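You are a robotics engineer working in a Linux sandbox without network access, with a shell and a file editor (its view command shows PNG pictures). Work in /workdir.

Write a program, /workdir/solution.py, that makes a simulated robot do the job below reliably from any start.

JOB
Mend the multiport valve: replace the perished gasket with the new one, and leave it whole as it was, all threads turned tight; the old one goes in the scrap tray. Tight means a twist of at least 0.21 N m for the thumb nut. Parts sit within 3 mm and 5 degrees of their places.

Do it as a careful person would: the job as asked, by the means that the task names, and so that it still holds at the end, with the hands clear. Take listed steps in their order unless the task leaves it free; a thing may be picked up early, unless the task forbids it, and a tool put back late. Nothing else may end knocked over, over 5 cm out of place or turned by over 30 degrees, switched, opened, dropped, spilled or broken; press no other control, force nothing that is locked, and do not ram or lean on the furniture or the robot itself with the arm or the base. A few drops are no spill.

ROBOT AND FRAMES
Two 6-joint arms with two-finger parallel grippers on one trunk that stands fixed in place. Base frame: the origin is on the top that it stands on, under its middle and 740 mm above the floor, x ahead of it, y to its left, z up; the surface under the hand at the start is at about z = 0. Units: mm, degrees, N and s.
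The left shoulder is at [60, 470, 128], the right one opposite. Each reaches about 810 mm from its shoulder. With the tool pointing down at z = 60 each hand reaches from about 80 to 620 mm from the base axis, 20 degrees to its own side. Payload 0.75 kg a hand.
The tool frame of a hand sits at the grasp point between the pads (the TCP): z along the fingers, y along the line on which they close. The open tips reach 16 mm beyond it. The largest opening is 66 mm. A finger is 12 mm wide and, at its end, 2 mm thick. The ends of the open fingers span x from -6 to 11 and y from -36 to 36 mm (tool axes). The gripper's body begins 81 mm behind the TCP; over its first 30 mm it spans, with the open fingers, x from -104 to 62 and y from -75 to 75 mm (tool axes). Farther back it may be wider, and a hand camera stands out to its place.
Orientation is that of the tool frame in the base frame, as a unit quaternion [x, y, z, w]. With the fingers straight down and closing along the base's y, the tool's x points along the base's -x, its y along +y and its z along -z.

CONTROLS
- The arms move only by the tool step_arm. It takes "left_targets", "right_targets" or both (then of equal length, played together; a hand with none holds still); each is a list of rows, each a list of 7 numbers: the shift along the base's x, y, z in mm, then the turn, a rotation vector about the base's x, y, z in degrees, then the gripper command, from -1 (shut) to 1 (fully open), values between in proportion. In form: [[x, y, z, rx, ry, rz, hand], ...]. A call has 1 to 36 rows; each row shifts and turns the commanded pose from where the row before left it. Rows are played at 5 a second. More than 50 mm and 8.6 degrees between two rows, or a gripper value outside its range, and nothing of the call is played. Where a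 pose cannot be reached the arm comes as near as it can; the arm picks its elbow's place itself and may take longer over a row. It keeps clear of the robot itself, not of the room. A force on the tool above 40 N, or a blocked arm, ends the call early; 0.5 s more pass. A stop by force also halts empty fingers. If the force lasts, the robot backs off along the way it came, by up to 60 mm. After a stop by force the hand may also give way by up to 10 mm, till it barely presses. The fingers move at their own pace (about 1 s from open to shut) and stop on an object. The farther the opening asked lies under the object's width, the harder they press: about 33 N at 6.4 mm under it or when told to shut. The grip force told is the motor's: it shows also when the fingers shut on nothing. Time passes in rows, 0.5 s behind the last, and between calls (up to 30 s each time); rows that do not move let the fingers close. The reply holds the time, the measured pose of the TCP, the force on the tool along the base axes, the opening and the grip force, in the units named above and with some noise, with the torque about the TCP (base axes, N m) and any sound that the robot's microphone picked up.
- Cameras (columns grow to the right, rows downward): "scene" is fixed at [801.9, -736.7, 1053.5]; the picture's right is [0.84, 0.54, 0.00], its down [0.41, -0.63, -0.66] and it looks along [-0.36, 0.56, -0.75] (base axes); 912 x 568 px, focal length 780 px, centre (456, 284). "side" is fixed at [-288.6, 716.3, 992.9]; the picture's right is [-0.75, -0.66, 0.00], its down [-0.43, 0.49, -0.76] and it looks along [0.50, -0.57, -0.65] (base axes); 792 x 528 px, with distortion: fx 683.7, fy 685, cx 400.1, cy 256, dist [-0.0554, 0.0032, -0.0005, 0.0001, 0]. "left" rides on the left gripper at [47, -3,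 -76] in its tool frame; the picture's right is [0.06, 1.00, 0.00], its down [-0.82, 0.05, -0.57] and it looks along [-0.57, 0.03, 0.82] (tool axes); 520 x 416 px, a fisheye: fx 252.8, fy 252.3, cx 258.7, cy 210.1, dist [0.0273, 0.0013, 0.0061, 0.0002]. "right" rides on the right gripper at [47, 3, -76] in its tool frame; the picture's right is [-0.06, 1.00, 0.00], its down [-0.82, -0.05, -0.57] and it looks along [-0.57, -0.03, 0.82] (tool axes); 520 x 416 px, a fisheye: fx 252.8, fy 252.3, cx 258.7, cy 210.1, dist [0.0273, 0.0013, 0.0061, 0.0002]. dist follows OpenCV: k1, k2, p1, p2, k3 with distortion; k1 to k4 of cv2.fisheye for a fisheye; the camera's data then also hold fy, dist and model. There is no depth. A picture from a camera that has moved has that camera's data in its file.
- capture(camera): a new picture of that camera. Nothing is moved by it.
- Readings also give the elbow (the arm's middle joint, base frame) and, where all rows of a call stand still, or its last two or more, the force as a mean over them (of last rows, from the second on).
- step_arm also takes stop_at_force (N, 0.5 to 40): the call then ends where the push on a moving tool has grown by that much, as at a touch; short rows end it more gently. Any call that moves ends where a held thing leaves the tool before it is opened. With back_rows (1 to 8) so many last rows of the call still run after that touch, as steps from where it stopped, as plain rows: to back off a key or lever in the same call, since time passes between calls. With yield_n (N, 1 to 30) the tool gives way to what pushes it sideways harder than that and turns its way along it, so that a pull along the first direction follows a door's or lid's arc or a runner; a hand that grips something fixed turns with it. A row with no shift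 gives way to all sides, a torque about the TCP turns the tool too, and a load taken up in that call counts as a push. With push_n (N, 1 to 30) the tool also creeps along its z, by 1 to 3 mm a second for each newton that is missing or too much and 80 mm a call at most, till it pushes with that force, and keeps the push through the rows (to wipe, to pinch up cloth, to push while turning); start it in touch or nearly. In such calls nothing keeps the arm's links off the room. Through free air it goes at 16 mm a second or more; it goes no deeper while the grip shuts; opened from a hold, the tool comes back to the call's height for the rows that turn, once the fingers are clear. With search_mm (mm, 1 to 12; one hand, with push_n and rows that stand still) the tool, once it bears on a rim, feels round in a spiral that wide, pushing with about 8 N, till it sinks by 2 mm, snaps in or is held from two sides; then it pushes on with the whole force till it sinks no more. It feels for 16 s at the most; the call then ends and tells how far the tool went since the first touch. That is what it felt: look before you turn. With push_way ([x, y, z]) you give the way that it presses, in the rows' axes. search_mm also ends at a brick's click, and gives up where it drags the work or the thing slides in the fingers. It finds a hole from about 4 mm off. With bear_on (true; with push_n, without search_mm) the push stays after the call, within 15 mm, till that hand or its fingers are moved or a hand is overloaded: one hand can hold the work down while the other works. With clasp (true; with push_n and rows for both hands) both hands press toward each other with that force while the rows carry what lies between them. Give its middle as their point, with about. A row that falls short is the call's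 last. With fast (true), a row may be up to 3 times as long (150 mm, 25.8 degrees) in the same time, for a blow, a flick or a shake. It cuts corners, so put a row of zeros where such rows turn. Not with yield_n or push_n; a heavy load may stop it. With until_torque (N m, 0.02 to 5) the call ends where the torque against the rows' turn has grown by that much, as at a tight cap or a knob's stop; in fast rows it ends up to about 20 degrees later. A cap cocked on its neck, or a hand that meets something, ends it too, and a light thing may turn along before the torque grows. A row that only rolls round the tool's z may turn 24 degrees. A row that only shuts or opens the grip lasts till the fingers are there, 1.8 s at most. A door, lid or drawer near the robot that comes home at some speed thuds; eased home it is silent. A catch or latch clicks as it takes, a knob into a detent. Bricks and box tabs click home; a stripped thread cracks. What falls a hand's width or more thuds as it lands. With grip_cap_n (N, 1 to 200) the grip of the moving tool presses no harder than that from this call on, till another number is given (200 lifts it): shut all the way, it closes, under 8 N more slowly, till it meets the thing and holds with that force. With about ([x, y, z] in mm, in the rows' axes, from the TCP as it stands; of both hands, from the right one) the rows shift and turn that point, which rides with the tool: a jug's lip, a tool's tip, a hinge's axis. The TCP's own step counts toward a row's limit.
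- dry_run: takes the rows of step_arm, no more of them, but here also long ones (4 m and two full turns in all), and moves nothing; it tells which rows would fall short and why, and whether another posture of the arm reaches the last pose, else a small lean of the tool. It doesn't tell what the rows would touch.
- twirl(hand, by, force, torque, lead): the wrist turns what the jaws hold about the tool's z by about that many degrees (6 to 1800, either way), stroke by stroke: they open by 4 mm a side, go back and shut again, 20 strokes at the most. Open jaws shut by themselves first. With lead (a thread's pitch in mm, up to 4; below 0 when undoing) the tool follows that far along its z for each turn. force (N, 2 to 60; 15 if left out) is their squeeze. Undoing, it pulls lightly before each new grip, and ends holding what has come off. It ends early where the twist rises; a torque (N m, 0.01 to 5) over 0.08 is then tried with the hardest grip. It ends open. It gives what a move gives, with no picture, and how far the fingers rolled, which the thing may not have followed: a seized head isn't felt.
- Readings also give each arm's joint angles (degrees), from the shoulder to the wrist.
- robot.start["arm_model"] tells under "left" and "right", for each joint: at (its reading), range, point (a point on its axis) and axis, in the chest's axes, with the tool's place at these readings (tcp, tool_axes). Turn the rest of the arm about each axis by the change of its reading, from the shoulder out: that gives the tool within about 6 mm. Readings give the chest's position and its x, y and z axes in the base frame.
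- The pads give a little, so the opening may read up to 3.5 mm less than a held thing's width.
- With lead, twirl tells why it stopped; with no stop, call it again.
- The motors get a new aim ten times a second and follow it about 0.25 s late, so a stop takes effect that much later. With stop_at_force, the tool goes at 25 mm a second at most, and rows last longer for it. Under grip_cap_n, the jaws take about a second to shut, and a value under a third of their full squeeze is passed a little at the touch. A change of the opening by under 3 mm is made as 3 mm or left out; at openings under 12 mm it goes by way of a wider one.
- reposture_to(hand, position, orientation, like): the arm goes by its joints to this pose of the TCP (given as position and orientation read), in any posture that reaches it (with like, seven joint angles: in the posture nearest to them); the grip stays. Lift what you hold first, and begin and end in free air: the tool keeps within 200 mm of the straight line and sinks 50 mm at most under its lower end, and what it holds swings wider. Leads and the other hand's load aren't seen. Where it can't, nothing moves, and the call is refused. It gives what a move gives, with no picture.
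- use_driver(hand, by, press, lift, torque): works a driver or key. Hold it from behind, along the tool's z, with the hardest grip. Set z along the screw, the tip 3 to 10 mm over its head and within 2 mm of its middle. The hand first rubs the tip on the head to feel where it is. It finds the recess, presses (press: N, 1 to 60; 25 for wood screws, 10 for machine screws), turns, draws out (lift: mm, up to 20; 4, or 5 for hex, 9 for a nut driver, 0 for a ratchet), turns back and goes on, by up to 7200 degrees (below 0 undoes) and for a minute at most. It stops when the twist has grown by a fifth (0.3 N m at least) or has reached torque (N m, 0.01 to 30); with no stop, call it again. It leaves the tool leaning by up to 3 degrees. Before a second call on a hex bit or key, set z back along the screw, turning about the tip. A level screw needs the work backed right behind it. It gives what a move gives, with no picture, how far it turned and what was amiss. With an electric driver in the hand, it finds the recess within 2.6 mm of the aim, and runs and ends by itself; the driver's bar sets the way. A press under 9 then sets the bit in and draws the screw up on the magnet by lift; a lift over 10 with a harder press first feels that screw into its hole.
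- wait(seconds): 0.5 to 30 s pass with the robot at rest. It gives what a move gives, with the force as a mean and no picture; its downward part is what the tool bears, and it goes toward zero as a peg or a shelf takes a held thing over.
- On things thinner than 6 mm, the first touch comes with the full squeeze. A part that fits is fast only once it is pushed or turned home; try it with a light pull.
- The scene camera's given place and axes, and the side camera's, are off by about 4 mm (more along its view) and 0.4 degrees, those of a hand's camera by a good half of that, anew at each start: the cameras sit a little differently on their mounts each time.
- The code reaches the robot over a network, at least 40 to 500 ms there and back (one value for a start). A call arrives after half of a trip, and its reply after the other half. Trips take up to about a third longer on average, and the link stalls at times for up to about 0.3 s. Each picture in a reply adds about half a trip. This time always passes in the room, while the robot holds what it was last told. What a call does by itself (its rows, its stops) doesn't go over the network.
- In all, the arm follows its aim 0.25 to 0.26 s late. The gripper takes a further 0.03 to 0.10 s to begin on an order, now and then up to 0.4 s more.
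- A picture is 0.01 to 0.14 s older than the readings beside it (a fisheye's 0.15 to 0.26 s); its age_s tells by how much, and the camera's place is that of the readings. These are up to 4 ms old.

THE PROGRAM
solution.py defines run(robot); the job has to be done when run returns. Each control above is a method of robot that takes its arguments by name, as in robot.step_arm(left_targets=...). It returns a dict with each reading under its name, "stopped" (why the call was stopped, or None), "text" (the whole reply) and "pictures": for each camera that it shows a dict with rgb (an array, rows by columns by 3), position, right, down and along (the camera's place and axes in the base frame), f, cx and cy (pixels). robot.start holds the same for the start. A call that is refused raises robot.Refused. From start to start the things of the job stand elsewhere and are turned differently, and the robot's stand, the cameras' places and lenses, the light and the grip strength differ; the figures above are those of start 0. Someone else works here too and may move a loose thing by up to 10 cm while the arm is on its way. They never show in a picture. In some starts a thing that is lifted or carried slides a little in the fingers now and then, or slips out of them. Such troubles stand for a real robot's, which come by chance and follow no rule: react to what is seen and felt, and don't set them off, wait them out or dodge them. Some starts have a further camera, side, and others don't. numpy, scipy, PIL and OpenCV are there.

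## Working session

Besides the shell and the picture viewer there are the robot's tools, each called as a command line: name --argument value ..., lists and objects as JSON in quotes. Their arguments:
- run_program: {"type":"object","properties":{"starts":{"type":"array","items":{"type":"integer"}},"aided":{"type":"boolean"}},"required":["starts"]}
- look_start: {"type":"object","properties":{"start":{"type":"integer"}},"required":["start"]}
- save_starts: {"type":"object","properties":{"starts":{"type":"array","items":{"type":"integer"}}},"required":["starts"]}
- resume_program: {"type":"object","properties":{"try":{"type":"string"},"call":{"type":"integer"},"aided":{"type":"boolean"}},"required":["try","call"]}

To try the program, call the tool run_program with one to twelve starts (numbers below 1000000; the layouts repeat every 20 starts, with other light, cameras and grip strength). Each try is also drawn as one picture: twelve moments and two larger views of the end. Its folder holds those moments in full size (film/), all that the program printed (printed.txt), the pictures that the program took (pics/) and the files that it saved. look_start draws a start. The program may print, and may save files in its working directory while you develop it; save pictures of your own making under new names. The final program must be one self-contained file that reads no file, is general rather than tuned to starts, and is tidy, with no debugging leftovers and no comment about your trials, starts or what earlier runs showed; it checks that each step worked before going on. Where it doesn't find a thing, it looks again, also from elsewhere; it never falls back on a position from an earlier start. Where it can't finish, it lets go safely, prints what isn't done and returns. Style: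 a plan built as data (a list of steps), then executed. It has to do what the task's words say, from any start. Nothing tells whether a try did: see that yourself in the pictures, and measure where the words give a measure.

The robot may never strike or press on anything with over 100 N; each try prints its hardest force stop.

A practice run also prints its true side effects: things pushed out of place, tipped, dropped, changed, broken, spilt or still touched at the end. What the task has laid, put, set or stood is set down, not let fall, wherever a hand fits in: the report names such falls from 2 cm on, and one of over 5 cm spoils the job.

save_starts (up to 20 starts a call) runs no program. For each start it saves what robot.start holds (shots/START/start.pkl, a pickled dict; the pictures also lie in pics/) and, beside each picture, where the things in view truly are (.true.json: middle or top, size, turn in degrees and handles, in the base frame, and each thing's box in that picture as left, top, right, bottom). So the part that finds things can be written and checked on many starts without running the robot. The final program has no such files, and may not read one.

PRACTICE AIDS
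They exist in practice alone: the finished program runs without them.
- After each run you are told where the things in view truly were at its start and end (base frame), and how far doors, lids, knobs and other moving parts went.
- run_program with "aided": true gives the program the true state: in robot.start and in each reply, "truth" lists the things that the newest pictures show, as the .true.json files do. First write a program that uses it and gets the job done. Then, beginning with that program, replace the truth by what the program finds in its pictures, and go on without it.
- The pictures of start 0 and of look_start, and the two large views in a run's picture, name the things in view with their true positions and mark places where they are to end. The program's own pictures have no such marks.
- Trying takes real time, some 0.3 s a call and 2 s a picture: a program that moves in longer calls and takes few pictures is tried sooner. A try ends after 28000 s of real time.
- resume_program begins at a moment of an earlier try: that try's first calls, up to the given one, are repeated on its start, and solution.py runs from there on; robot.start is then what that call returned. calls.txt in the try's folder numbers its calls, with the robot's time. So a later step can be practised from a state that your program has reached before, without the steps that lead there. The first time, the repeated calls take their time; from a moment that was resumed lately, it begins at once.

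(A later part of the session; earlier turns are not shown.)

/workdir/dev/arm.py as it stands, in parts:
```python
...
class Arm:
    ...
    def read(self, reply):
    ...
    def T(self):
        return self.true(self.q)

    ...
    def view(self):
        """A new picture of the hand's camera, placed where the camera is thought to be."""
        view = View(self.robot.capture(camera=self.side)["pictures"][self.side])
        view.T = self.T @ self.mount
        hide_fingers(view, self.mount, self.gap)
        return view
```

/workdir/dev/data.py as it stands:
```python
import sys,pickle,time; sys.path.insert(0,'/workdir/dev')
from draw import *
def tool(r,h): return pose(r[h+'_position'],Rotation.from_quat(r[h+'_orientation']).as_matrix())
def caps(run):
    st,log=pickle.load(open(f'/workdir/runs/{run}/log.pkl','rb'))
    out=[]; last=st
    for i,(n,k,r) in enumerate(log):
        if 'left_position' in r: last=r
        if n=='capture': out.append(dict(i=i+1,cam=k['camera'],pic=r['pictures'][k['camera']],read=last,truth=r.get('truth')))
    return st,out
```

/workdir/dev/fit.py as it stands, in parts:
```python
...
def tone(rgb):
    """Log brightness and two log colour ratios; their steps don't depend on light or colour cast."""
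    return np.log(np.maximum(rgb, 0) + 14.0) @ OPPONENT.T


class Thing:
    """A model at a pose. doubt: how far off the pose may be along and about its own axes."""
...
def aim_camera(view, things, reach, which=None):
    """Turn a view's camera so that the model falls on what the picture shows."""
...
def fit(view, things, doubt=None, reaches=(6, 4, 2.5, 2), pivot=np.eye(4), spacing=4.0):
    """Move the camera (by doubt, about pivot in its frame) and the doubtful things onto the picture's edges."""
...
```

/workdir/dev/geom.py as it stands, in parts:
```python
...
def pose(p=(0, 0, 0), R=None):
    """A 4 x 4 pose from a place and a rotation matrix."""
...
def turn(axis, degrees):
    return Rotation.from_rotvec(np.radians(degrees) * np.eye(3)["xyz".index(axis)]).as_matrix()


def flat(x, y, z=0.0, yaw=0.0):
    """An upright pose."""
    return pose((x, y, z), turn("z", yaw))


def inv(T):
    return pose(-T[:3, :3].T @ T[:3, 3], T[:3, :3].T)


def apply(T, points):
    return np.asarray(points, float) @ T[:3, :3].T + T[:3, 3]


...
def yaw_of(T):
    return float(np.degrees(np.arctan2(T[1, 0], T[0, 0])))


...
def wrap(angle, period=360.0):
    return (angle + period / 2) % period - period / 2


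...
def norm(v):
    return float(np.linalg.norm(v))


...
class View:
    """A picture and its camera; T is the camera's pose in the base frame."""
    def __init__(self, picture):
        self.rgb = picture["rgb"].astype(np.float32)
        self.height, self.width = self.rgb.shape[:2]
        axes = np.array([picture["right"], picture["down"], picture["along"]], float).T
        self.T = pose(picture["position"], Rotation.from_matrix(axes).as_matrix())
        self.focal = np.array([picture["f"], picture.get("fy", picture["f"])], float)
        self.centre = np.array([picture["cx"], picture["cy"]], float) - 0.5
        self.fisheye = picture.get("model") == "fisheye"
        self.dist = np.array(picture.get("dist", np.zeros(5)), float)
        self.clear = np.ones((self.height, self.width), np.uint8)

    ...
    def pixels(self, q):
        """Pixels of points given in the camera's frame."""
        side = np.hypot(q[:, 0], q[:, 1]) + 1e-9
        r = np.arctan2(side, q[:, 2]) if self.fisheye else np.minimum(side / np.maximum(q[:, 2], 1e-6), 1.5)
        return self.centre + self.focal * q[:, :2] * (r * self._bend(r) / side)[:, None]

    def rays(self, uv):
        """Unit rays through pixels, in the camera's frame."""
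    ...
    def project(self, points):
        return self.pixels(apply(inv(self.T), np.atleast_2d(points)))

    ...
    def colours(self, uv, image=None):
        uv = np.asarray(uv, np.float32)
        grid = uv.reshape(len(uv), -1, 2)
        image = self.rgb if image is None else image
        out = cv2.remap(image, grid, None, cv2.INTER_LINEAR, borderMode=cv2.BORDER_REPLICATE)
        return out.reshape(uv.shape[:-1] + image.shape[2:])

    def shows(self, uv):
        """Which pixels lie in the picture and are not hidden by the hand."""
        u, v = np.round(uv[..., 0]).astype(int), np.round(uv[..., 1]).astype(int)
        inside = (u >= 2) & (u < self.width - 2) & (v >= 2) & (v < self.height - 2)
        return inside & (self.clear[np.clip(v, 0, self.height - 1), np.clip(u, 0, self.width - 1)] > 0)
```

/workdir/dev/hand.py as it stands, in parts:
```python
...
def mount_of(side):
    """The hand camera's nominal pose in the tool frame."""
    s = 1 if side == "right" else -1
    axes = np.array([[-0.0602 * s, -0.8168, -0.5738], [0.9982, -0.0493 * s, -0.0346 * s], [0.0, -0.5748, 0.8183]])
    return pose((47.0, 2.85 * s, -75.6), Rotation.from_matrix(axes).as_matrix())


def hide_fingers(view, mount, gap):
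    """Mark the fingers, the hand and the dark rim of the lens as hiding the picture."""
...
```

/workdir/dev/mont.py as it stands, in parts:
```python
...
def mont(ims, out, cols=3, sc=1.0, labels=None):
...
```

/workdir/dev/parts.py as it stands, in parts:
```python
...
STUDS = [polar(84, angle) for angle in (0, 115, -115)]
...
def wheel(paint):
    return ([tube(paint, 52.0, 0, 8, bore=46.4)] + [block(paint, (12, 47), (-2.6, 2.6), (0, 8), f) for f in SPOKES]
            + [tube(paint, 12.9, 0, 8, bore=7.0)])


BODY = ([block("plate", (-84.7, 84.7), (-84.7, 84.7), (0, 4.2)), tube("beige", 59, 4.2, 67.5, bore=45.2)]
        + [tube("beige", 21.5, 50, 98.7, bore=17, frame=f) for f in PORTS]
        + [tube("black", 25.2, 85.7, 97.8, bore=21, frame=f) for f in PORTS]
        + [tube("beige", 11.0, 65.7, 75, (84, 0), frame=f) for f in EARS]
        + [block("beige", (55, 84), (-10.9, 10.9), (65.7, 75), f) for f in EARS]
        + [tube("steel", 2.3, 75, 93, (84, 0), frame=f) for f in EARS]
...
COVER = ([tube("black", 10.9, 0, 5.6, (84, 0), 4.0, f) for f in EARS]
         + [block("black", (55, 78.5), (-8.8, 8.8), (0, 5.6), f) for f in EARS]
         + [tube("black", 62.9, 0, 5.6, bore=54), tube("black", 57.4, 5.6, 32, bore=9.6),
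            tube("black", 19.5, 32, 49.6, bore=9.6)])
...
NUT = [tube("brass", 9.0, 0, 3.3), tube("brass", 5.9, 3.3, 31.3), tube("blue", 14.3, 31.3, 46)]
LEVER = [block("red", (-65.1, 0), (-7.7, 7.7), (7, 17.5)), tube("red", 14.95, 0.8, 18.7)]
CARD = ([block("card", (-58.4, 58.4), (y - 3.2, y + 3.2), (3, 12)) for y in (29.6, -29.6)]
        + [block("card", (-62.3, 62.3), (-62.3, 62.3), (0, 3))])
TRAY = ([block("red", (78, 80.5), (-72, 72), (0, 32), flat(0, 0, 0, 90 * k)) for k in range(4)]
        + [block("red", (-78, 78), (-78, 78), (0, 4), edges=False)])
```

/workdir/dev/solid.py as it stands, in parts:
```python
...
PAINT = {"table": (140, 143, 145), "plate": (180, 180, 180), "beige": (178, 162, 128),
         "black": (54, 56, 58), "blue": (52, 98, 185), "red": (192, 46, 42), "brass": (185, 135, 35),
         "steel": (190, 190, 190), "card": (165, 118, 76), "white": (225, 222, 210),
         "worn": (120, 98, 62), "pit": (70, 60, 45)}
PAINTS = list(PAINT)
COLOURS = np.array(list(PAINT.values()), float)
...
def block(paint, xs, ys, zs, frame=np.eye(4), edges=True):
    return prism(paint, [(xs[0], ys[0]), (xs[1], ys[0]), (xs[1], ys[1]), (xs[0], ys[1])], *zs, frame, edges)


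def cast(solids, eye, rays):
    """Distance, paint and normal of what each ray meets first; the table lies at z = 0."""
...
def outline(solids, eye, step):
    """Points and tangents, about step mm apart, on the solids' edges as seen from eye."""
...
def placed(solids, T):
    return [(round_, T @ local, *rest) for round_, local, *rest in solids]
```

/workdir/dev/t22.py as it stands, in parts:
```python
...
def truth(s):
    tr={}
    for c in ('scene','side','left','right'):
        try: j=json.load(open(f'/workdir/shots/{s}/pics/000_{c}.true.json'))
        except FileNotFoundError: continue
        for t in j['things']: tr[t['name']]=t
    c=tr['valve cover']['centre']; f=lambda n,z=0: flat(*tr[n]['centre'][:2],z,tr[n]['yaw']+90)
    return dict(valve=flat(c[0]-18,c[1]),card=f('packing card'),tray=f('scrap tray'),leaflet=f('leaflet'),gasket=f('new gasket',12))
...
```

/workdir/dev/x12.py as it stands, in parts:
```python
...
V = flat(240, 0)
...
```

View /workdir/pics/v.png

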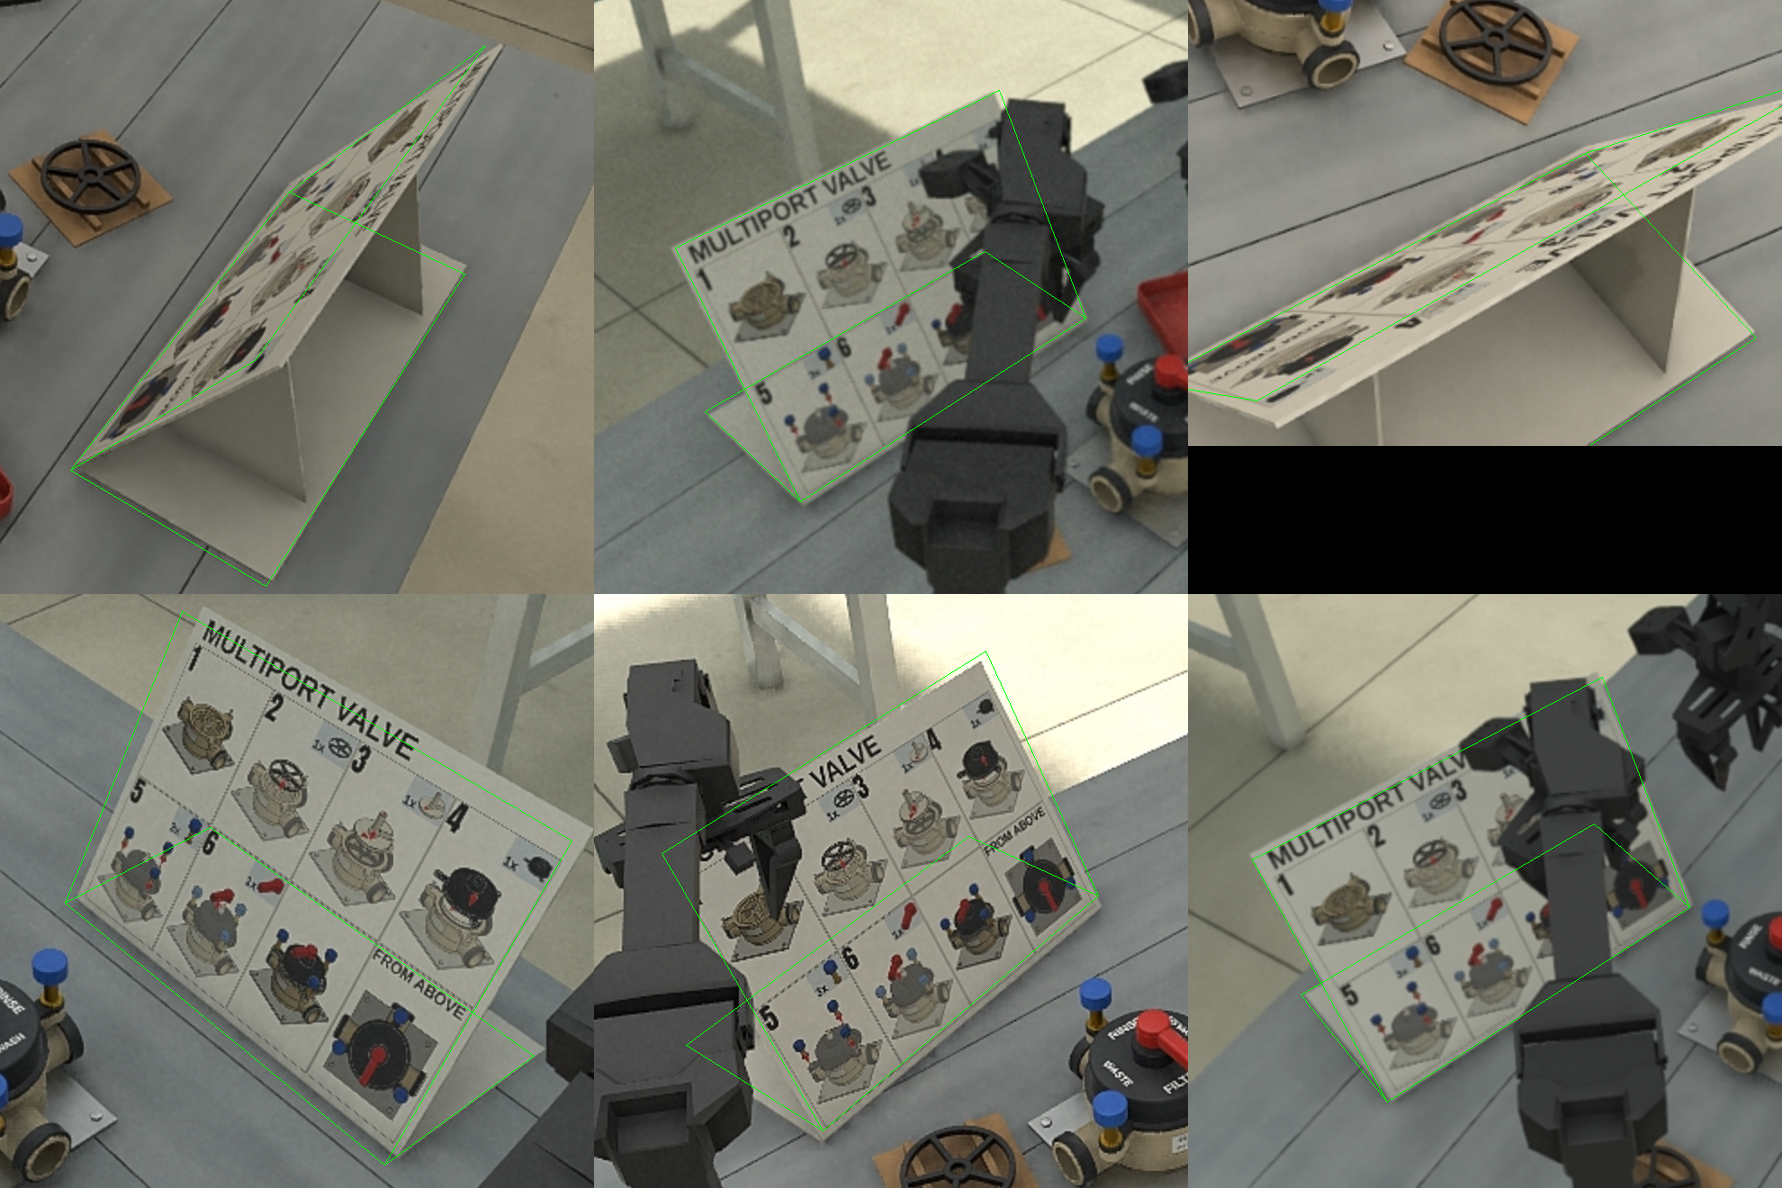

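```bash
cd /workdir/dev; cat >> parts.py <<'EOF'
LEAFLET = [block("paper", (-96, 96), (-210, 210), (0, 2)),
           block("paper", (0, 3), (-210, 210), (0, 304), pose((-96, 0, 2), turn("y", 30)))]
EOF
sed -i 's/"worn": (120, 98, 62), "pit": (70, 60, 45)}/"worn": (120, 98, 62), "pit": (70, 60, 45), "paper": (190, 185, 170)}/' solid.py
cat > t23.py <<'EOF'
# colour statistics per paint
from t22 import *
from collections import defaultdict
def valve(V): return [Thing(BODY,V),Thing(COVER,raised(V,75)),Thing(LEVER,raised(V,129))]+[Thing(NUT,raised(V@pose(p),81)) for p in STUDS]
def raised(T,h): return pose((0,0,h))@T
S=defaultdict(list)
def stats(v,things,tag):
    g=np.mgrid[2:v.width-2:2,2:v.height-2:2].reshape(2,-1).T.astype(float); g=g[v.shows(g)]
    d=v.rays(g)@v.T[:3,:3].T; far,paint,n=cast([s for t in things for s in placed(t.solids,t.T)],v.T[:3,3],d); P=v.T[:3,3]+d*far[:,None]
    c=v.rgb[g[:,1].astype(int),g[:,0].astype(int)]
    tb=(paint==0)&(P[:,0]>0)&(P[:,0]<600)&(np.abs(P[:,1])<550); ref=np.median(c[tb],0); c=c*COLOURS[0]/ref
    S[tag,'ref'].append(ref)
    for k,name in enumerate(PAINTS):
        m=(paint==k)&(n[:,2]>.4)&(tb if k==0 else True)
        if m.sum()>40: S[tag,name].append(np.r_[np.median(tone(c[m]),0),np.median(c[m],0)])
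for s in range(20):
    st=pickle.load(open(f'/workdir/shots/{s}/start.pkl','rb')); tr=truth(s)
    for cam,p in st['pictures'].items():
        v=View(p); th=valve(tr['valve'])+[Thing(CARD,tr['card']),Thing(TRAY,tr['tray']),Thing(wheel('black'),tr['gasket']),Thing(LEAFLET,tr['leaflet'])]
        if cam in('left','right'): hide_fingers(v,mount_of(cam),66)
        aim_camera(v,th,30 if cam in('left','right') else 10); fit(v,th,[8,8,8,2,2,2],(8,5,3,2))
        stats(v,th,'hand' if cam in('left','right') else 'room')
np.set_printoptions(precision=2,suppress=True,linewidth=160)
for k in sorted(S):
    a=np.array(S[k]); print(k,len(a),np.median(a,0),'sd',(np.percentile(a,90,0)-np.percentile(a,10,0))[:3]/2.56, tone(np.array(PAINT[k[1]],float)) if k[1] in PAINT else (a.min(0),a.max(0)))
EOF
python3 t23.py
```

```text
('hand', 'beige') 36 [  4.83   0.21  -0.04 123.45 114.63  97.38] sd [0.05 0.01 0.  ] [ 5.13  0.27 -0.06]
('hand', 'black') 36 [ 4.36 -0.03  0.01 64.05 63.65 64.87] sd [0.04 0.01 0.  ] [ 4.25 -0.05 -0.  ]
('hand', 'blue') 34 [  4.85  -0.84   0.07  68.58 107.64 194.58] sd [0.03 0.03 0.01] [ 4.73 -0.99  0.02]
('hand', 'card') 36 [  4.74   0.41  -0.02 128.77 101.72  77.22] sd [0.05 0.01 0.  ] [ 4.86  0.62 -0.04]
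('hand', 'paper') 40 [  5.24   0.07  -0.01 179.86 175.68 168.93] sd [0.05 0.01 0.  ] [ 5.28  0.09 -0.03]
('hand', 'plate') 38 [  5.18  -0.     0.   164.24 164.22 164.98] sd [0.12 0.02 0.01] [ 5.27 -0.    0.  ]
('hand', 'red') 35 [  4.66   0.74   0.35 164.82  68.64  64.04] sd [0.03 0.04 0.02] [4.48 1.17 0.58]
('hand', 'ref') 40 [131.  131.5 129.5] sd [16.8  16.48 16.56] (array([ 96., 100., 101.], dtype=float32), array([164., 167., 172.], dtype=float32))
('hand', 'table') 40 [  5.05  -0.03  -0.   140.   143.   145.  ] sd [0. 0. 0.] [ 5.05 -0.03 -0.  ]
('room', 'beige') 39 [  4.77   0.22  -0.04 116.91 107.25  89.64] sd [0.11 0.02 0.01] [ 5.13  0.27 -0.06]
('room', 'black') 40 [ 4.33 -0.02  0.01 62.46 60.92 61.42] sd [0.07 0.01 0.  ] [ 4.25 -0.05 -0.  ]
('room', 'blue') 39 [  4.86  -0.86   0.07  68.7  108.95 198.35] sd [0.04 0.05 0.01] [ 4.73 -0.99  0.02]
('room', 'brass') 1 [  4.51   0.85  -0.25 122.36  94.58  39.55] sd [0. 0. 0.] [ 4.73  1.26 -0.41]
('room', 'card') 40 [  4.75   0.39  -0.01 129.73 102.36  77.07] sd [0.14 0.05 0.  ] [ 4.86  0.62 -0.04]
('room', 'paper') 40 [  5.16   0.06  -0.01 166.63 162.04 154.05] sd [0.25 0.01 0.  ] [ 5.28  0.09 -0.03]
('room', 'plate') 40 [  4.99   0.02  -0.   135.43 132.84 130.71] sd [0.09 0.02 0.01] [ 5.27 -0.    0.  ]
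('room', 'red') 40 [  4.64   0.73   0.35 161.97  70.28  65.78] sd [0.08 0.26 0.14] [4.48 1.17 0.58]
('room', 'ref') 40 [105. 108. 109.] sd [16.21 16.88 16.84] (array([72., 75., 73.], dtype=float32), array([162., 164., 170.], dtype=float32))
('room', 'table') 40 [  5.05  -0.03  -0.   140.   143.   145.  ] sd [0. 0. 0.] [ 5.05 -0.03 -0.  ]
```

```bash
cd /workdir/dev; sed -i 's/"paper": (190, 185, 170)/"paper": (182, 177, 168)/' solid.py
cat > find.py <<'EOF'
from parts import *


# ---------------------------------------------------------------- finding things by their colours

BENCH = np.array([[-40.0, 760.0], [-600.0, 600.0]])


def grid(bounds, cell, z=0.0):
    x, y = np.meshgrid(*(np.arange(lo, hi, cell) for lo, hi in bounds))
    return np.stack([x, y, np.full_like(x, z)], -1)


def likeness(view):
    """For each pixel, how likely each paint is, once the table has been made grey."""
    if view.likeness is None:
        uv = view.project(grid(BENCH, 8.0).reshape(-1, 3))
        seen = view.colours(uv[view.shows(uv)])
        tones = tone(seen)
        grey = seen[(np.abs(tones[:, 1:]).max(1) < 0.3) & (tones[:, 0] > 4.3)]
        gain = COLOURS[0] / np.median(grey, 0) if len(grey) > 20 else 1.0
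        tones = tone(cv2.GaussianBlur(view.rgb, (0, 0), 0.7) * gain).astype(np.float32)
        odds = []
        for paint in tone(COLOURS) * [1, 0.85, 0.85] - [0.04, 0, 0]:
            spread = np.r_[0.22, np.full(2, 0.04 + 0.28 * norm(paint[1:]))]
            odds.append(np.exp(-0.5 * (((tones - paint) / spread).astype(np.float32) ** 2).sum(2)))
        total = sum(odds) + 0.003
        view.likeness = {name: odd / total for name, odd in zip(PAINTS, odds)}
    return view.likeness


def plan_view(view, image, points, unseen):
    """What a picture-sized map holds at a grid of points."""
    local = apply(inv(view.T), points.reshape(-1, 3))
    uv = view.pixels(local).reshape(*points.shape[:2], 2)
    ahead = local[:, 2].reshape(points.shape[:2]) > 5
    return np.where(view.shows(uv) & ahead, view.colours(uv, image), unseen).astype(np.float32)


def stencils(solids, paints):
    """A model from above: the size of a cell, and for each telling paint and level a stencil that sums to zero."""
    corners = outline(solids, np.array([0, 0, 5000.0]), 10.0)[0]
    radius, height = np.hypot(*corners[:, :2].T).max(), corners[:, 2].max()
    cell, margin = max(2.0, radius / 32), 6 + 0.1 * radius
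    half = int((radius + margin) / cell + 1) * cell
    cells = grid([(-half, half + 1)] * 2, cell)
    eye = np.array([0, 0, 1e5])
    rays = cells.reshape(-1, 3) - eye
    rays /= np.linalg.norm(rays, axis=1)[:, None]
    far, paint, _ = cast(solids, eye / 2 + rays[:1] * 0, rays * [2, 2, 1] / np.linalg.norm(rays * [2, 2, 1], axis=1)[:, None])
    z, paint = (eye[2] / 2 + far * rays[:, 2]).reshape(cells.shape[:2]), paint.reshape(cells.shape[:2])
    level, found = np.round(z / max(10.0, height / 6)), []
    around = cv2.getStructuringElement(cv2.MORPH_ELLIPSE, (2 * int(margin / cell) + 1,) * 2)
    for name in paints:
        mine = paint == PAINTS.index(name)
        parts = [mine & (level == k) for k in np.unique(level[mine])]
        parts = [part for part in parts if part.sum() > 0.1 * mine.sum()]
        for part in parts:
            beside = (cv2.dilate(part.astype(np.uint8), around) > 0) & ~mine
            stencil = part / part.sum() - beside / max(beside.sum(), 1)
            share = part.sum() / sum(p.sum() for p in parts) / len(paints)
            found.append((name, z[part].mean(), (share * stencil).astype(np.float32)))
    return cell, found


def candidates(view, solids, paints, period, bounds, count=3):
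    """The upright poses, best first, at which a model's colours show in a view, with their scores."""
    cell, parts = stencils(solids, paints)
    size = len(parts[0][2])
    bounds = np.array(bounds) + np.array([-0.5, 0.5]) * size * cell
    maps = [plan_view(view, likeness(view)[name], grid(bounds, cell, z), 0.2) for name, z, _ in parts]
    best, yaws = np.zeros_like(maps[0]), np.zeros_like(maps[0])
    for yaw in np.arange(0, period, 9.0) if period else [0.0]:
        M = cv2.getRotationMatrix2D(((size - 1) / 2,) * 2, -yaw, 1.0)
        score = sum(cv2.filter2D(image, -1, cv2.warpAffine(stencil, M, (size, size)))
                    for image, (_, _, stencil) in zip(maps, parts))
        yaws[score > best] = yaw
        best = np.maximum(best, score)
    rim, found = size // 2, []
    best[:rim], best[-rim:], best[:, :rim], best[:, -rim:] = 0, 0, 0, 0
    for _ in range(count):
        _, score, _, (i, j) = cv2.minMaxLoc(best)
        found.append((flat(*(bounds[:, 0] + [i * cell, j * cell]), 0, yaws[j, i]), score))
        cv2.circle(best, (i, j), size // 4, 0, -1)
    return found
EOF
sed -i 's/        self.clear = np.ones((self.height, self.width), np.uint8)/&\n        self.likeness = None/' geom.py
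cat > t24.py <<'EOF'
from t22 import *
from find import *
from arm import raised
VALVE=BODY+placed(COVER,flat(0,0,75))+placed(LEVER,flat(0,0,129))+[s for p in STUDS for s in placed(NUT,pose(p+[0,0,81]))]
K=dict(valve=(VALVE,['blue','red','black'],360),card=(CARD,['card'],90),tray=(TRAY,['red'],90),gasket=(placed(wheel('black'),flat(0,0,12)),['black'],72),leaflet=(LEAFLET,['paper'],360))
if __name__=='__main__':
 for s in map(int,sys.argv[1:]):
    st=pickle.load(open(f'/workdir/shots/{s}/start.pkl','rb')); tr=truth(s)
    for cam,p in st['pictures'].items():
        v=View(p); out=[]; t0=time.time()
        if cam in('left','right'): hide_fingers(v,mount_of(cam),66)
        for k,(so,pa,per) in K.items():
            c=candidates(v,so,pa,per,BENCH,2); T,sc=c[0]
            th=Thing(so,T,[10,10,.1,.1,.1,6]); fit(v,[th],None,(8,5,3,2))
            d=norm(th.T[:2,3]-tr[k][:2,3]); out.append(f"{k[:4]} {'ok' if d<45 else 'XX'} {sc:.2f}/{c[1][1]:.2f} d{d:3.0f} a{wrap(yaw_of(th.T)-yaw_of(tr[k]),per):4.0f} s{th.support:.2f}")
        print(f'{s:2} {cam:5}',' | '.join(out),f'{time.time()-t0:.1f}')
EOF
python3 t24.py 0 1 2 3 4 5 6 7 8 9
```

```text
Traceback (most recent call last):
  File "/workdir/dev/t24.py", line 13, in <module>
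    c=candidates(v,so,pa,per,BENCH,2); T,sc=c[0]
  File "/workdir/dev/find.py", line 68, in candidates
    cell, parts = stencils(solids, paints)
                  ~~~~~~~~^^^^^^^^^^^^^^^^
  File "/workdir/dev/find.py", line 50, in stencils
    far, paint, _ = cast(solids, eye / 2 + rays[:1] * 0, rays * [2, 2, 1] / np.linalg.norm(rays * [2, 2, 1], axis=1)[:, None])
                    ~~~~^^^^^^^^^^^^^^^^^^^^^^^^^^^^^^^^^^^^^^^^^^^^^^^^^^^^^^^^^^^^^^^^^^^^^^^^^^^^^^^^^^^^^^^^^^^^^^^^^^^^^^
  File "/workdir/dev/solid.py", line 33, in cast
    far = np.where(rays[:, 2] < -1e-3, -eye[2] / np.minimum(rays[:, 2], -1e-3), 1e5)
                                        ~~~^^^
IndexError: index 2 is out of bounds for axis 0 with size 1
```

```bash
cd /workdir/dev; python3 - <<'EOF'
s=open('find.py').read()
a=s.index("    corners = outline(solids, np.array([0, 0, 5000.0])"); b=s.index("    level, found = np.round")
s=s[:a]+'''    eye = np.array([0, 0, 2e4])
    corners = outline(solids, eye, 10.0)[0]
    radius, height = np.hypot(*corners[:, :2].T).max(), corners[:, 2].max()
    cell, margin = max(2.0, radius / 32), 6 + 0.1 * radius
    half = int((radius + margin) / cell + 1) * cell
    cells = grid([(-half, half + 1)] * 2, cell)
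    rays = cells.reshape(-1, 3) - eye
    rays /= np.linalg.norm(rays, axis=1)[:, None]
    far, paint, _ = cast(solids, eye, rays)
    z, paint = (eye[2] + far * rays[:, 2]).reshape(cells.shape[:2]), paint.reshape(cells.shape[:2])
'''+s[b:]
open('find.py','w').write(s)
EOF
python3 t24.py 0 1 2 3 4 5 6 7 8 9
```

```text
 0 scene valv ok 0.53/0.28 d  4 a   0 s0.81 | card ok 0.17/0.12 d  5 a   1 s0.42 | tray ok 0.45/0.28 d  4 a   1 s0.28 | gask ok 0.29/0.18 d  5 a   0 s0.63 | leaf XX 0.12/0.11 d103 a  19 s0.01 2.7
 0 right valv ok 0.57/0.30 d 12 a   2 s0.55 | card ok 0.12/0.09 d 17 a   1 s0.42 | tray ok 0.33/0.30 d 12 a   2 s0.42 | gask ok 0.28/0.18 d 20 a   2 s0.64 | leaf XX 0.10/0.08 d145 a  90 s0.22 2.3
 0 left  valv ok 0.48/0.25 d 27 a  -2 s0.41 | card ok 0.21/0.10 d 24 a  -3 s0.50 | tray ok 0.44/0.23 d 42 a  -7 s0.26 | gask XX 0.17/0.16 d227 a -29 s0.16 | leaf ok 0.12/0.09 d 37 a  45 s0.10 2.3
 0 side  valv ok 0.46/0.28 d  8 a  -0 s0.74 | card XX 0.08/0.05 d186 a  36 s0.10 | tray ok 0.56/0.28 d 18 a  -2 s0.20 | gask XX 0.17/0.15 d223 a -17 s0.16 | leaf XX 0.13/0.11 d703 a 105 s0.30 2.3
 1 scene valv ok 0.43/0.25 d  9 a  -0 s0.67 | card ok 0.10/0.08 d 10 a   0 s0.44 | tray ok 0.48/0.33 d  9 a   3 s0.51 | gask XX 0.18/0.18 d186 a -33 s0.23 | leaf ok 0.14/0.14 d 36 a-137 s0.09 2.4
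 1 right valv XX 0.16/0.15 d377 a-130 s0.09 | card XX 0.09/0.06 d632 a  29 s0.05 | tray XX 0.33/0.28 d 64 a  -1 s0.44 | gask XX 0.09/0.07 d326 a  11 s0.13 | leaf XX 0.16/0.16 d599 a  86 s0.00 2.2
 1 left  valv ok 0.13/0.11 d 36 a  94 s0.31 | card ok 0.16/0.13 d 10 a   0 s0.89 | tray XX 0.09/0.09 d839 a  38 s0.00 | gask XX 0.13/0.13 d239 a -13 s0.14 | leaf XX 0.10/0.10 d292 a  78 s0.02 2.3
 1 side  valv ok 0.50/0.28 d  4 a   0 s0.78 | card ok 0.16/0.11 d  3 a  -0 s0.53 | tray ok 0.54/0.31 d 29 a  -2 s0.17 | gask ok 0.21/0.16 d  3 a  -0 s0.63 | leaf XX 0.17/0.16 d 90 a  -5 s0.14 2.3
 2 scene valv ok 0.54/0.33 d  7 a   0 s0.69 | card ok 0.17/0.09 d  8 a  -0 s0.43 | tray XX 0.50/0.28 d 46 a   7 s0.04 | gask ok 0.57/0.16 d  8 a  -0 s0.65 | leaf XX 0.14/0.14 d150 a -65 s0.31 2.4
 2 right valv XX 0.17/0.15 d191 a   9 s0.04 | card XX 0.09/0.08 d566 a  41 s0.07 | tray ok 0.39/0.21 d 37 a  25 s0.06 | gask ok 0.16/0.13 d  7 a  -1 s0.60 | leaf XX 0.11/0.09 d 66 a  71 s0.01 2.2
 2 left  valv XX 0.20/0.11 d 90 a 106 s0.09 | card XX 0.13/0.09 d611 a -43 s0.18 | tray ok 0.17/0.13 d 21 a   4 s0.37 | gask XX 0.13/0.10 d286 a -35 s0.17 | leaf XX 0.10/0.09 d136 a  79 s0.05 2.2
 2 side  valv ok 0.50/0.31 d  6 a  -0 s0.67 | card ok 0.14/0.10 d  5 a  -1 s0.51 | tray ok 0.37/0.32 d  4 a  -0 s0.42 | gask XX 0.17/0.15 d300 a -35 s0.25 | leaf XX 0.15/0.14 d326 a  43 s0.38 2.3
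 3 scene valv ok 0.54/0.31 d  4 a   0 s0.79 | card ok 0.22/0.13 d  4 a   0 s0.51 | tray ok 0.54/0.41 d 38 a   1 s0.19 | gask ok 0.50/0.17 d  4 a   0 s0.69 | leaf XX 0.19/0.13 d592 a 107 s0.17 2.4
 3 right valv ok 0.58/0.29 d 17 a   2 s0.49 | card ok 0.10/0.09 d 31 a  40 s0.15 | tray ok 0.58/0.27 d 19 a   0 s0.40 | gask XX 0.19/0.18 d115 a -12 s0.14 | leaf ok 0.09/0.08 d 30 a -71 s0.04 2.2
 3 left  valv ok 0.59/0.25 d 12 a  -2 s0.55 | card ok 0.19/0.10 d  9 a  -3 s0.72 | tray ok 0.39/0.24 d 10 a  34 s0.12 | gask XX 0.17/0.16 d191 a -11 s0.18 | leaf XX 0.09/0.08 d126 a -99 s0.13 2.2
 3 side  valv ok 0.55/0.28 d  1 a   0 s0.82 | card ok 0.19/0.11 d  1 a   0 s0.74 | tray ok 0.39/0.26 d  6 a  -1 s0.35 | gask ok 0.30/0.19 d  1 a   0 s0.72 | leaf XX 0.15/0.12 d675 a 164 s0.00 2.2
 4 scene valv ok 0.58/0.33 d  2 a  -0 s0.76 | card ok 0.18/0.13 d  3 a  -0 s0.57 | tray ok 0.40/0.24 d  5 a   3 s0.19 | gask ok 0.46/0.16 d  3 a  -0 s0.56 | leaf XX 0.15/0.12 d374 a  79 s0.14 2.3
 4 right valv ok 0.20/0.15 d 18 a   4 s0.50 | card ok 0.12/0.09 d 33 a   3 s0.75 | tray ok 0.43/0.27 d 11 a   4 s0.57 | gask XX 0.16/0.16 d267 a  19 s0.15 | leaf XX 0.12/0.08 d115 a  96 s0.19 2.1
 4 left  valv XX 0.25/0.19 d 52 a 152 s0.26 | card ok 0.11/0.09 d  6 a   5 s0.78 | tray ok 0.34/0.29 d 45 a   6 s0.29 | gask ok 0.16/0.15 d  8 a   4 s0.32 | leaf ok 0.10/0.09 d 27 a 124 s0.13 2.1
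 4 side  valv ok 0.50/0.29 d  4 a   0 s0.79 | card ok 0.14/0.10 d 19 a -17 s0.12 | tray ok 0.56/0.27 d  4 a  -2 s0.43 | gask XX 0.19/0.16 d337 a  18 s0.17 | leaf XX 0.14/0.12 d852 a  15 s0.04 2.2
 5 scene valv ok 0.51/0.29 d  8 a  -0 s0.67 | card ok 0.22/0.12 d  7 a   0 s0.47 | tray ok 0.50/0.24 d  8 a   6 s0.12 | gask ok 0.34/0.17 d  9 a   0 s0.39 | leaf XX 0.15/0.15 d296 a 176 s0.16 2.4
 5 right valv XX 0.16/0.12 d326 a -17 s0.05 | card XX 0.09/0.06 d633 a -24 s0.08 | tray ok 0.44/0.23 d 37 a -25 s0.06 | gask XX 0.12/0.11 d458 a  22 s0.15 | leaf XX 0.14/0.11 d519 a-170 s0.05 2.2
 5 left  valv XX 0.05/0.05 d353 a-101 s0.13 | card XX 0.09/0.09 d428 a -23 s0.00 | tray XX 0.09/0.08 d467 a  11 s0.03 | gask XX 0.11/0.09 d410 a  32 s0.14 | leaf XX 0.13/0.10 d356 a  25 s0.00 2.1
 5 side  valv ok 0.50/0.29 d 11 a  -0 s0.79 | card ok 0.19/0.11 d 12 a   0 s0.73 | tray ok 0.55/0.28 d 15 a  -1 s0.47 | gask XX 0.18/0.17 d234 a -27 s0.22 | leaf XX 0.17/0.17 d206 a-179 s0.21 2.2
 6 scene valv ok 0.49/0.29 d 11 a  -0 s0.76 | card ok 0.20/0.13 d 13 a  -0 s0.74 | tray ok 0.44/0.28 d 29 a  -0 s0.13 | gask ok 0.37/0.18 d 13 a   0 s0.70 | leaf XX 0.15/0.13 d645 a-109 s0.09 2.3
 6 right valv XX 0.18/0.11 d310 a -33 s0.04 | card XX 0.09/0.06 d643 a  11 s0.00 | tray ok 0.42/0.21 d 32 a   2 s0.18 | gask XX 0.05/0.05 d272 a  -7 s0.11 | leaf XX 0.11/0.09 d502 a  92 s0.02 2.2
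 6 left  valv ok 0.15/0.13 d 12 a 103 s0.22 | card ok 0.23/0.09 d 15 a  -1 s0.95 | tray XX 0.08/0.08 d469 a  33 s0.28 | gask ok 0.18/0.16 d 15 a  -1 s0.24 | leaf XX 0.10/0.09 d240 a-113 s0.13 2.3
 6 side  valv ok 0.46/0.28 d  4 a  -0 s0.79 | card ok 0.17/0.11 d  3 a  -0 s0.68 | tray ok 0.19/0.15 d 42 a   0 s0.18 | gask XX 0.18/0.15 d270 a  20 s0.26 | leaf XX 0.14/0.13 d656 a-128 s0.13 2.3
 7 scene valv ok 0.45/0.29 d  9 a  -0 s0.68 | card XX 0.15/0.14 d523 a  -6 s0.17 | tray ok 0.41/0.24 d 20 a   2 s0.17 | gask ok 0.27/0.18 d 11 a   3 s0.32 | leaf XX 0.15/0.12 d540 a -96 s0.21 2.4
 7 right valv ok 0.53/0.27 d 17 a   3 s0.45 | card ok 0.14/0.10 d 31 a   2 s0.43 | tray ok 0.43/0.23 d 22 a  -0 s0.39 | gask ok 0.22/0.16 d 36 a   2 s0.42 | leaf XX 0.08/0.08 d158 a 107 s0.12 2.2
 7 left  valv ok 0.54/0.27 d 13 a   4 s0.44 | card ok 0.21/0.10 d 19 a   3 s0.59 | tray ok 0.47/0.23 d 27 a  -7 s0.17 | gask ok 0.19/0.16 d 22 a  -0 s0.23 | leaf XX 0.11/0.11 d 77 a   2 s0.00 2.3
 7 side  valv ok 0.57/0.29 d  6 a  -0 s0.83 | card ok 0.18/0.11 d  5 a   0 s0.73 | tray ok 0.51/0.34 d  7 a  -0 s0.33 | gask ok 0.34/0.19 d  5 a   0 s0.68 | leaf XX 0.16/0.15 d730 a 164 s0.00 2.4
 8 scene valv ok 0.45/0.24 d 12 a   0 s0.64 | card XX 0.11/0.08 d502 a  45 s0.07 | tray ok 0.48/0.32 d 28 a  -8 s0.07 | gask ok 0.22/0.20 d 13 a   1 s0.46 | leaf XX 0.17/0.14 d437 a-106 s0.06 2.7
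 8 right valv XX 0.16/0.15 d317 a -18 s0.05 | card XX 0.09/0.09 d564 a  -7 s0.05 | tray ok 0.40/0.29 d 25 a   2 s0.19 | gask ok 0.22/0.17 d 13 a   1 s0.59 | leaf XX 0.10/0.09 d113 a  92 s0.00 2.3
 8 left  valv XX 0.17/0.12 d186 a -35 s0.07 | card ok 0.10/0.09 d 25 a   2 s0.93 | tray ok 0.15/0.13 d 24 a   3 s0.44 | gask XX 0.14/0.12 d234 a  12 s0.19 | leaf XX 0.13/0.10 d 70 a -78 s0.04 2.4
 8 side  valv ok 0.43/0.25 d 11 a  -0 s0.77 | card ok 0.11/0.10 d 10 a   0 s0.51 | tray ok 0.47/0.33 d 14 a  -3 s0.51 | gask XX 0.18/0.16 d243 a  -9 s0.22 | leaf XX 0.14/0.14 d317 a  96 s0.16 2.6
 9 scene valv ok 0.51/0.30 d 17 a  -0 s0.76 | card ok 0.18/0.12 d 15 a  -1 s0.44 | tray ok 0.49/0.29 d 38 a   5 s0.04 | gask ok 0.37/0.18 d 17 a  -0 s0.58 | leaf XX 0.18/0.15 d409 a-176 s0.11 2.7
 9 right valv XX 0.16/0.15 d299 a 126 s0.06 | card XX 0.09/0.07 d575 a   5 s0.10 | tray ok 0.40/0.21 d 20 a   5 s0.26 | gask XX 0.11/0.11 d311 a  20 s0.17 | leaf XX 0.14/0.12 d548 a -39 s0.11 2.4
 9 left  valv XX 0.05/0.04 d538 a  -0 s0.12 | card ok 0.10/0.09 d  8 a  -1 s0.90 | tray XX 0.08/0.08 d811 a -28 s0.00 | gask ok 0.18/0.09 d  8 a  -0 s0.26 | leaf XX 0.11/0.10 d213 a 103 s0.02 2.5
 9 side  valv ok 0.46/0.26 d  3 a  -0 s0.76 | card ok 0.09/0.06 d 13 a  -1 s0.32 | tray XX 0.15/0.14 d397 a -26 s0.14 | gask ok 0.22/0.18 d  4 a   0 s0.43 | leaf XX 0.14/0.14 d160 a-132 s0.07 2.4
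```

```bash
cd /workdir/dev; python3 - <<'EOF'
s=open('find.py').read()
s=s.replace('''        total = sum(odds) + 0.003
        view.likeness = {name: odd / total for name, odd in zip(PAINTS, odds)}''','''        view.likeness = {name: odd / (odd + odds[0] + 0.03) for name, odd in zip(PAINTS, odds)}
        view.likeness["table"] = odds[0] / (odds[0] + odds[PAINTS.index("paper")] + 0.03)''')
open('find.py','w').write(s)
EOF
cat > t25.py <<'EOF'
from t24 import *
ims=[]
for s,cam in ((0,'left'),(3,'right'),(8,'left'),(7,'scene'),(9,'scene'),(1,'left')):
    st=pickle.load(open(f'/workdir/shots/{s}/start.pkl','rb')); v=View(st['pictures'][cam])
    if cam in('left','right'): hide_fingers(v,mount_of(cam),66)
    L=likeness(v); c=(slice(0,416),slice(0,520)) if cam!='scene' else (slice(100,516),slice(200,720))
    ims+=[v.rgb[:,:,::-1].astype(np.uint8)[c],(np.dstack([L['table'],L['paper'],L['red']])*255).astype(np.uint8)[c],(np.dstack([L['blue'],L['black'],L['card']])*255).astype(np.uint8)[c]]
mont(ims,'/workdir/pics/v.png',6,.62)
EOF
python3 t25.py
```

```text
(no output)
```

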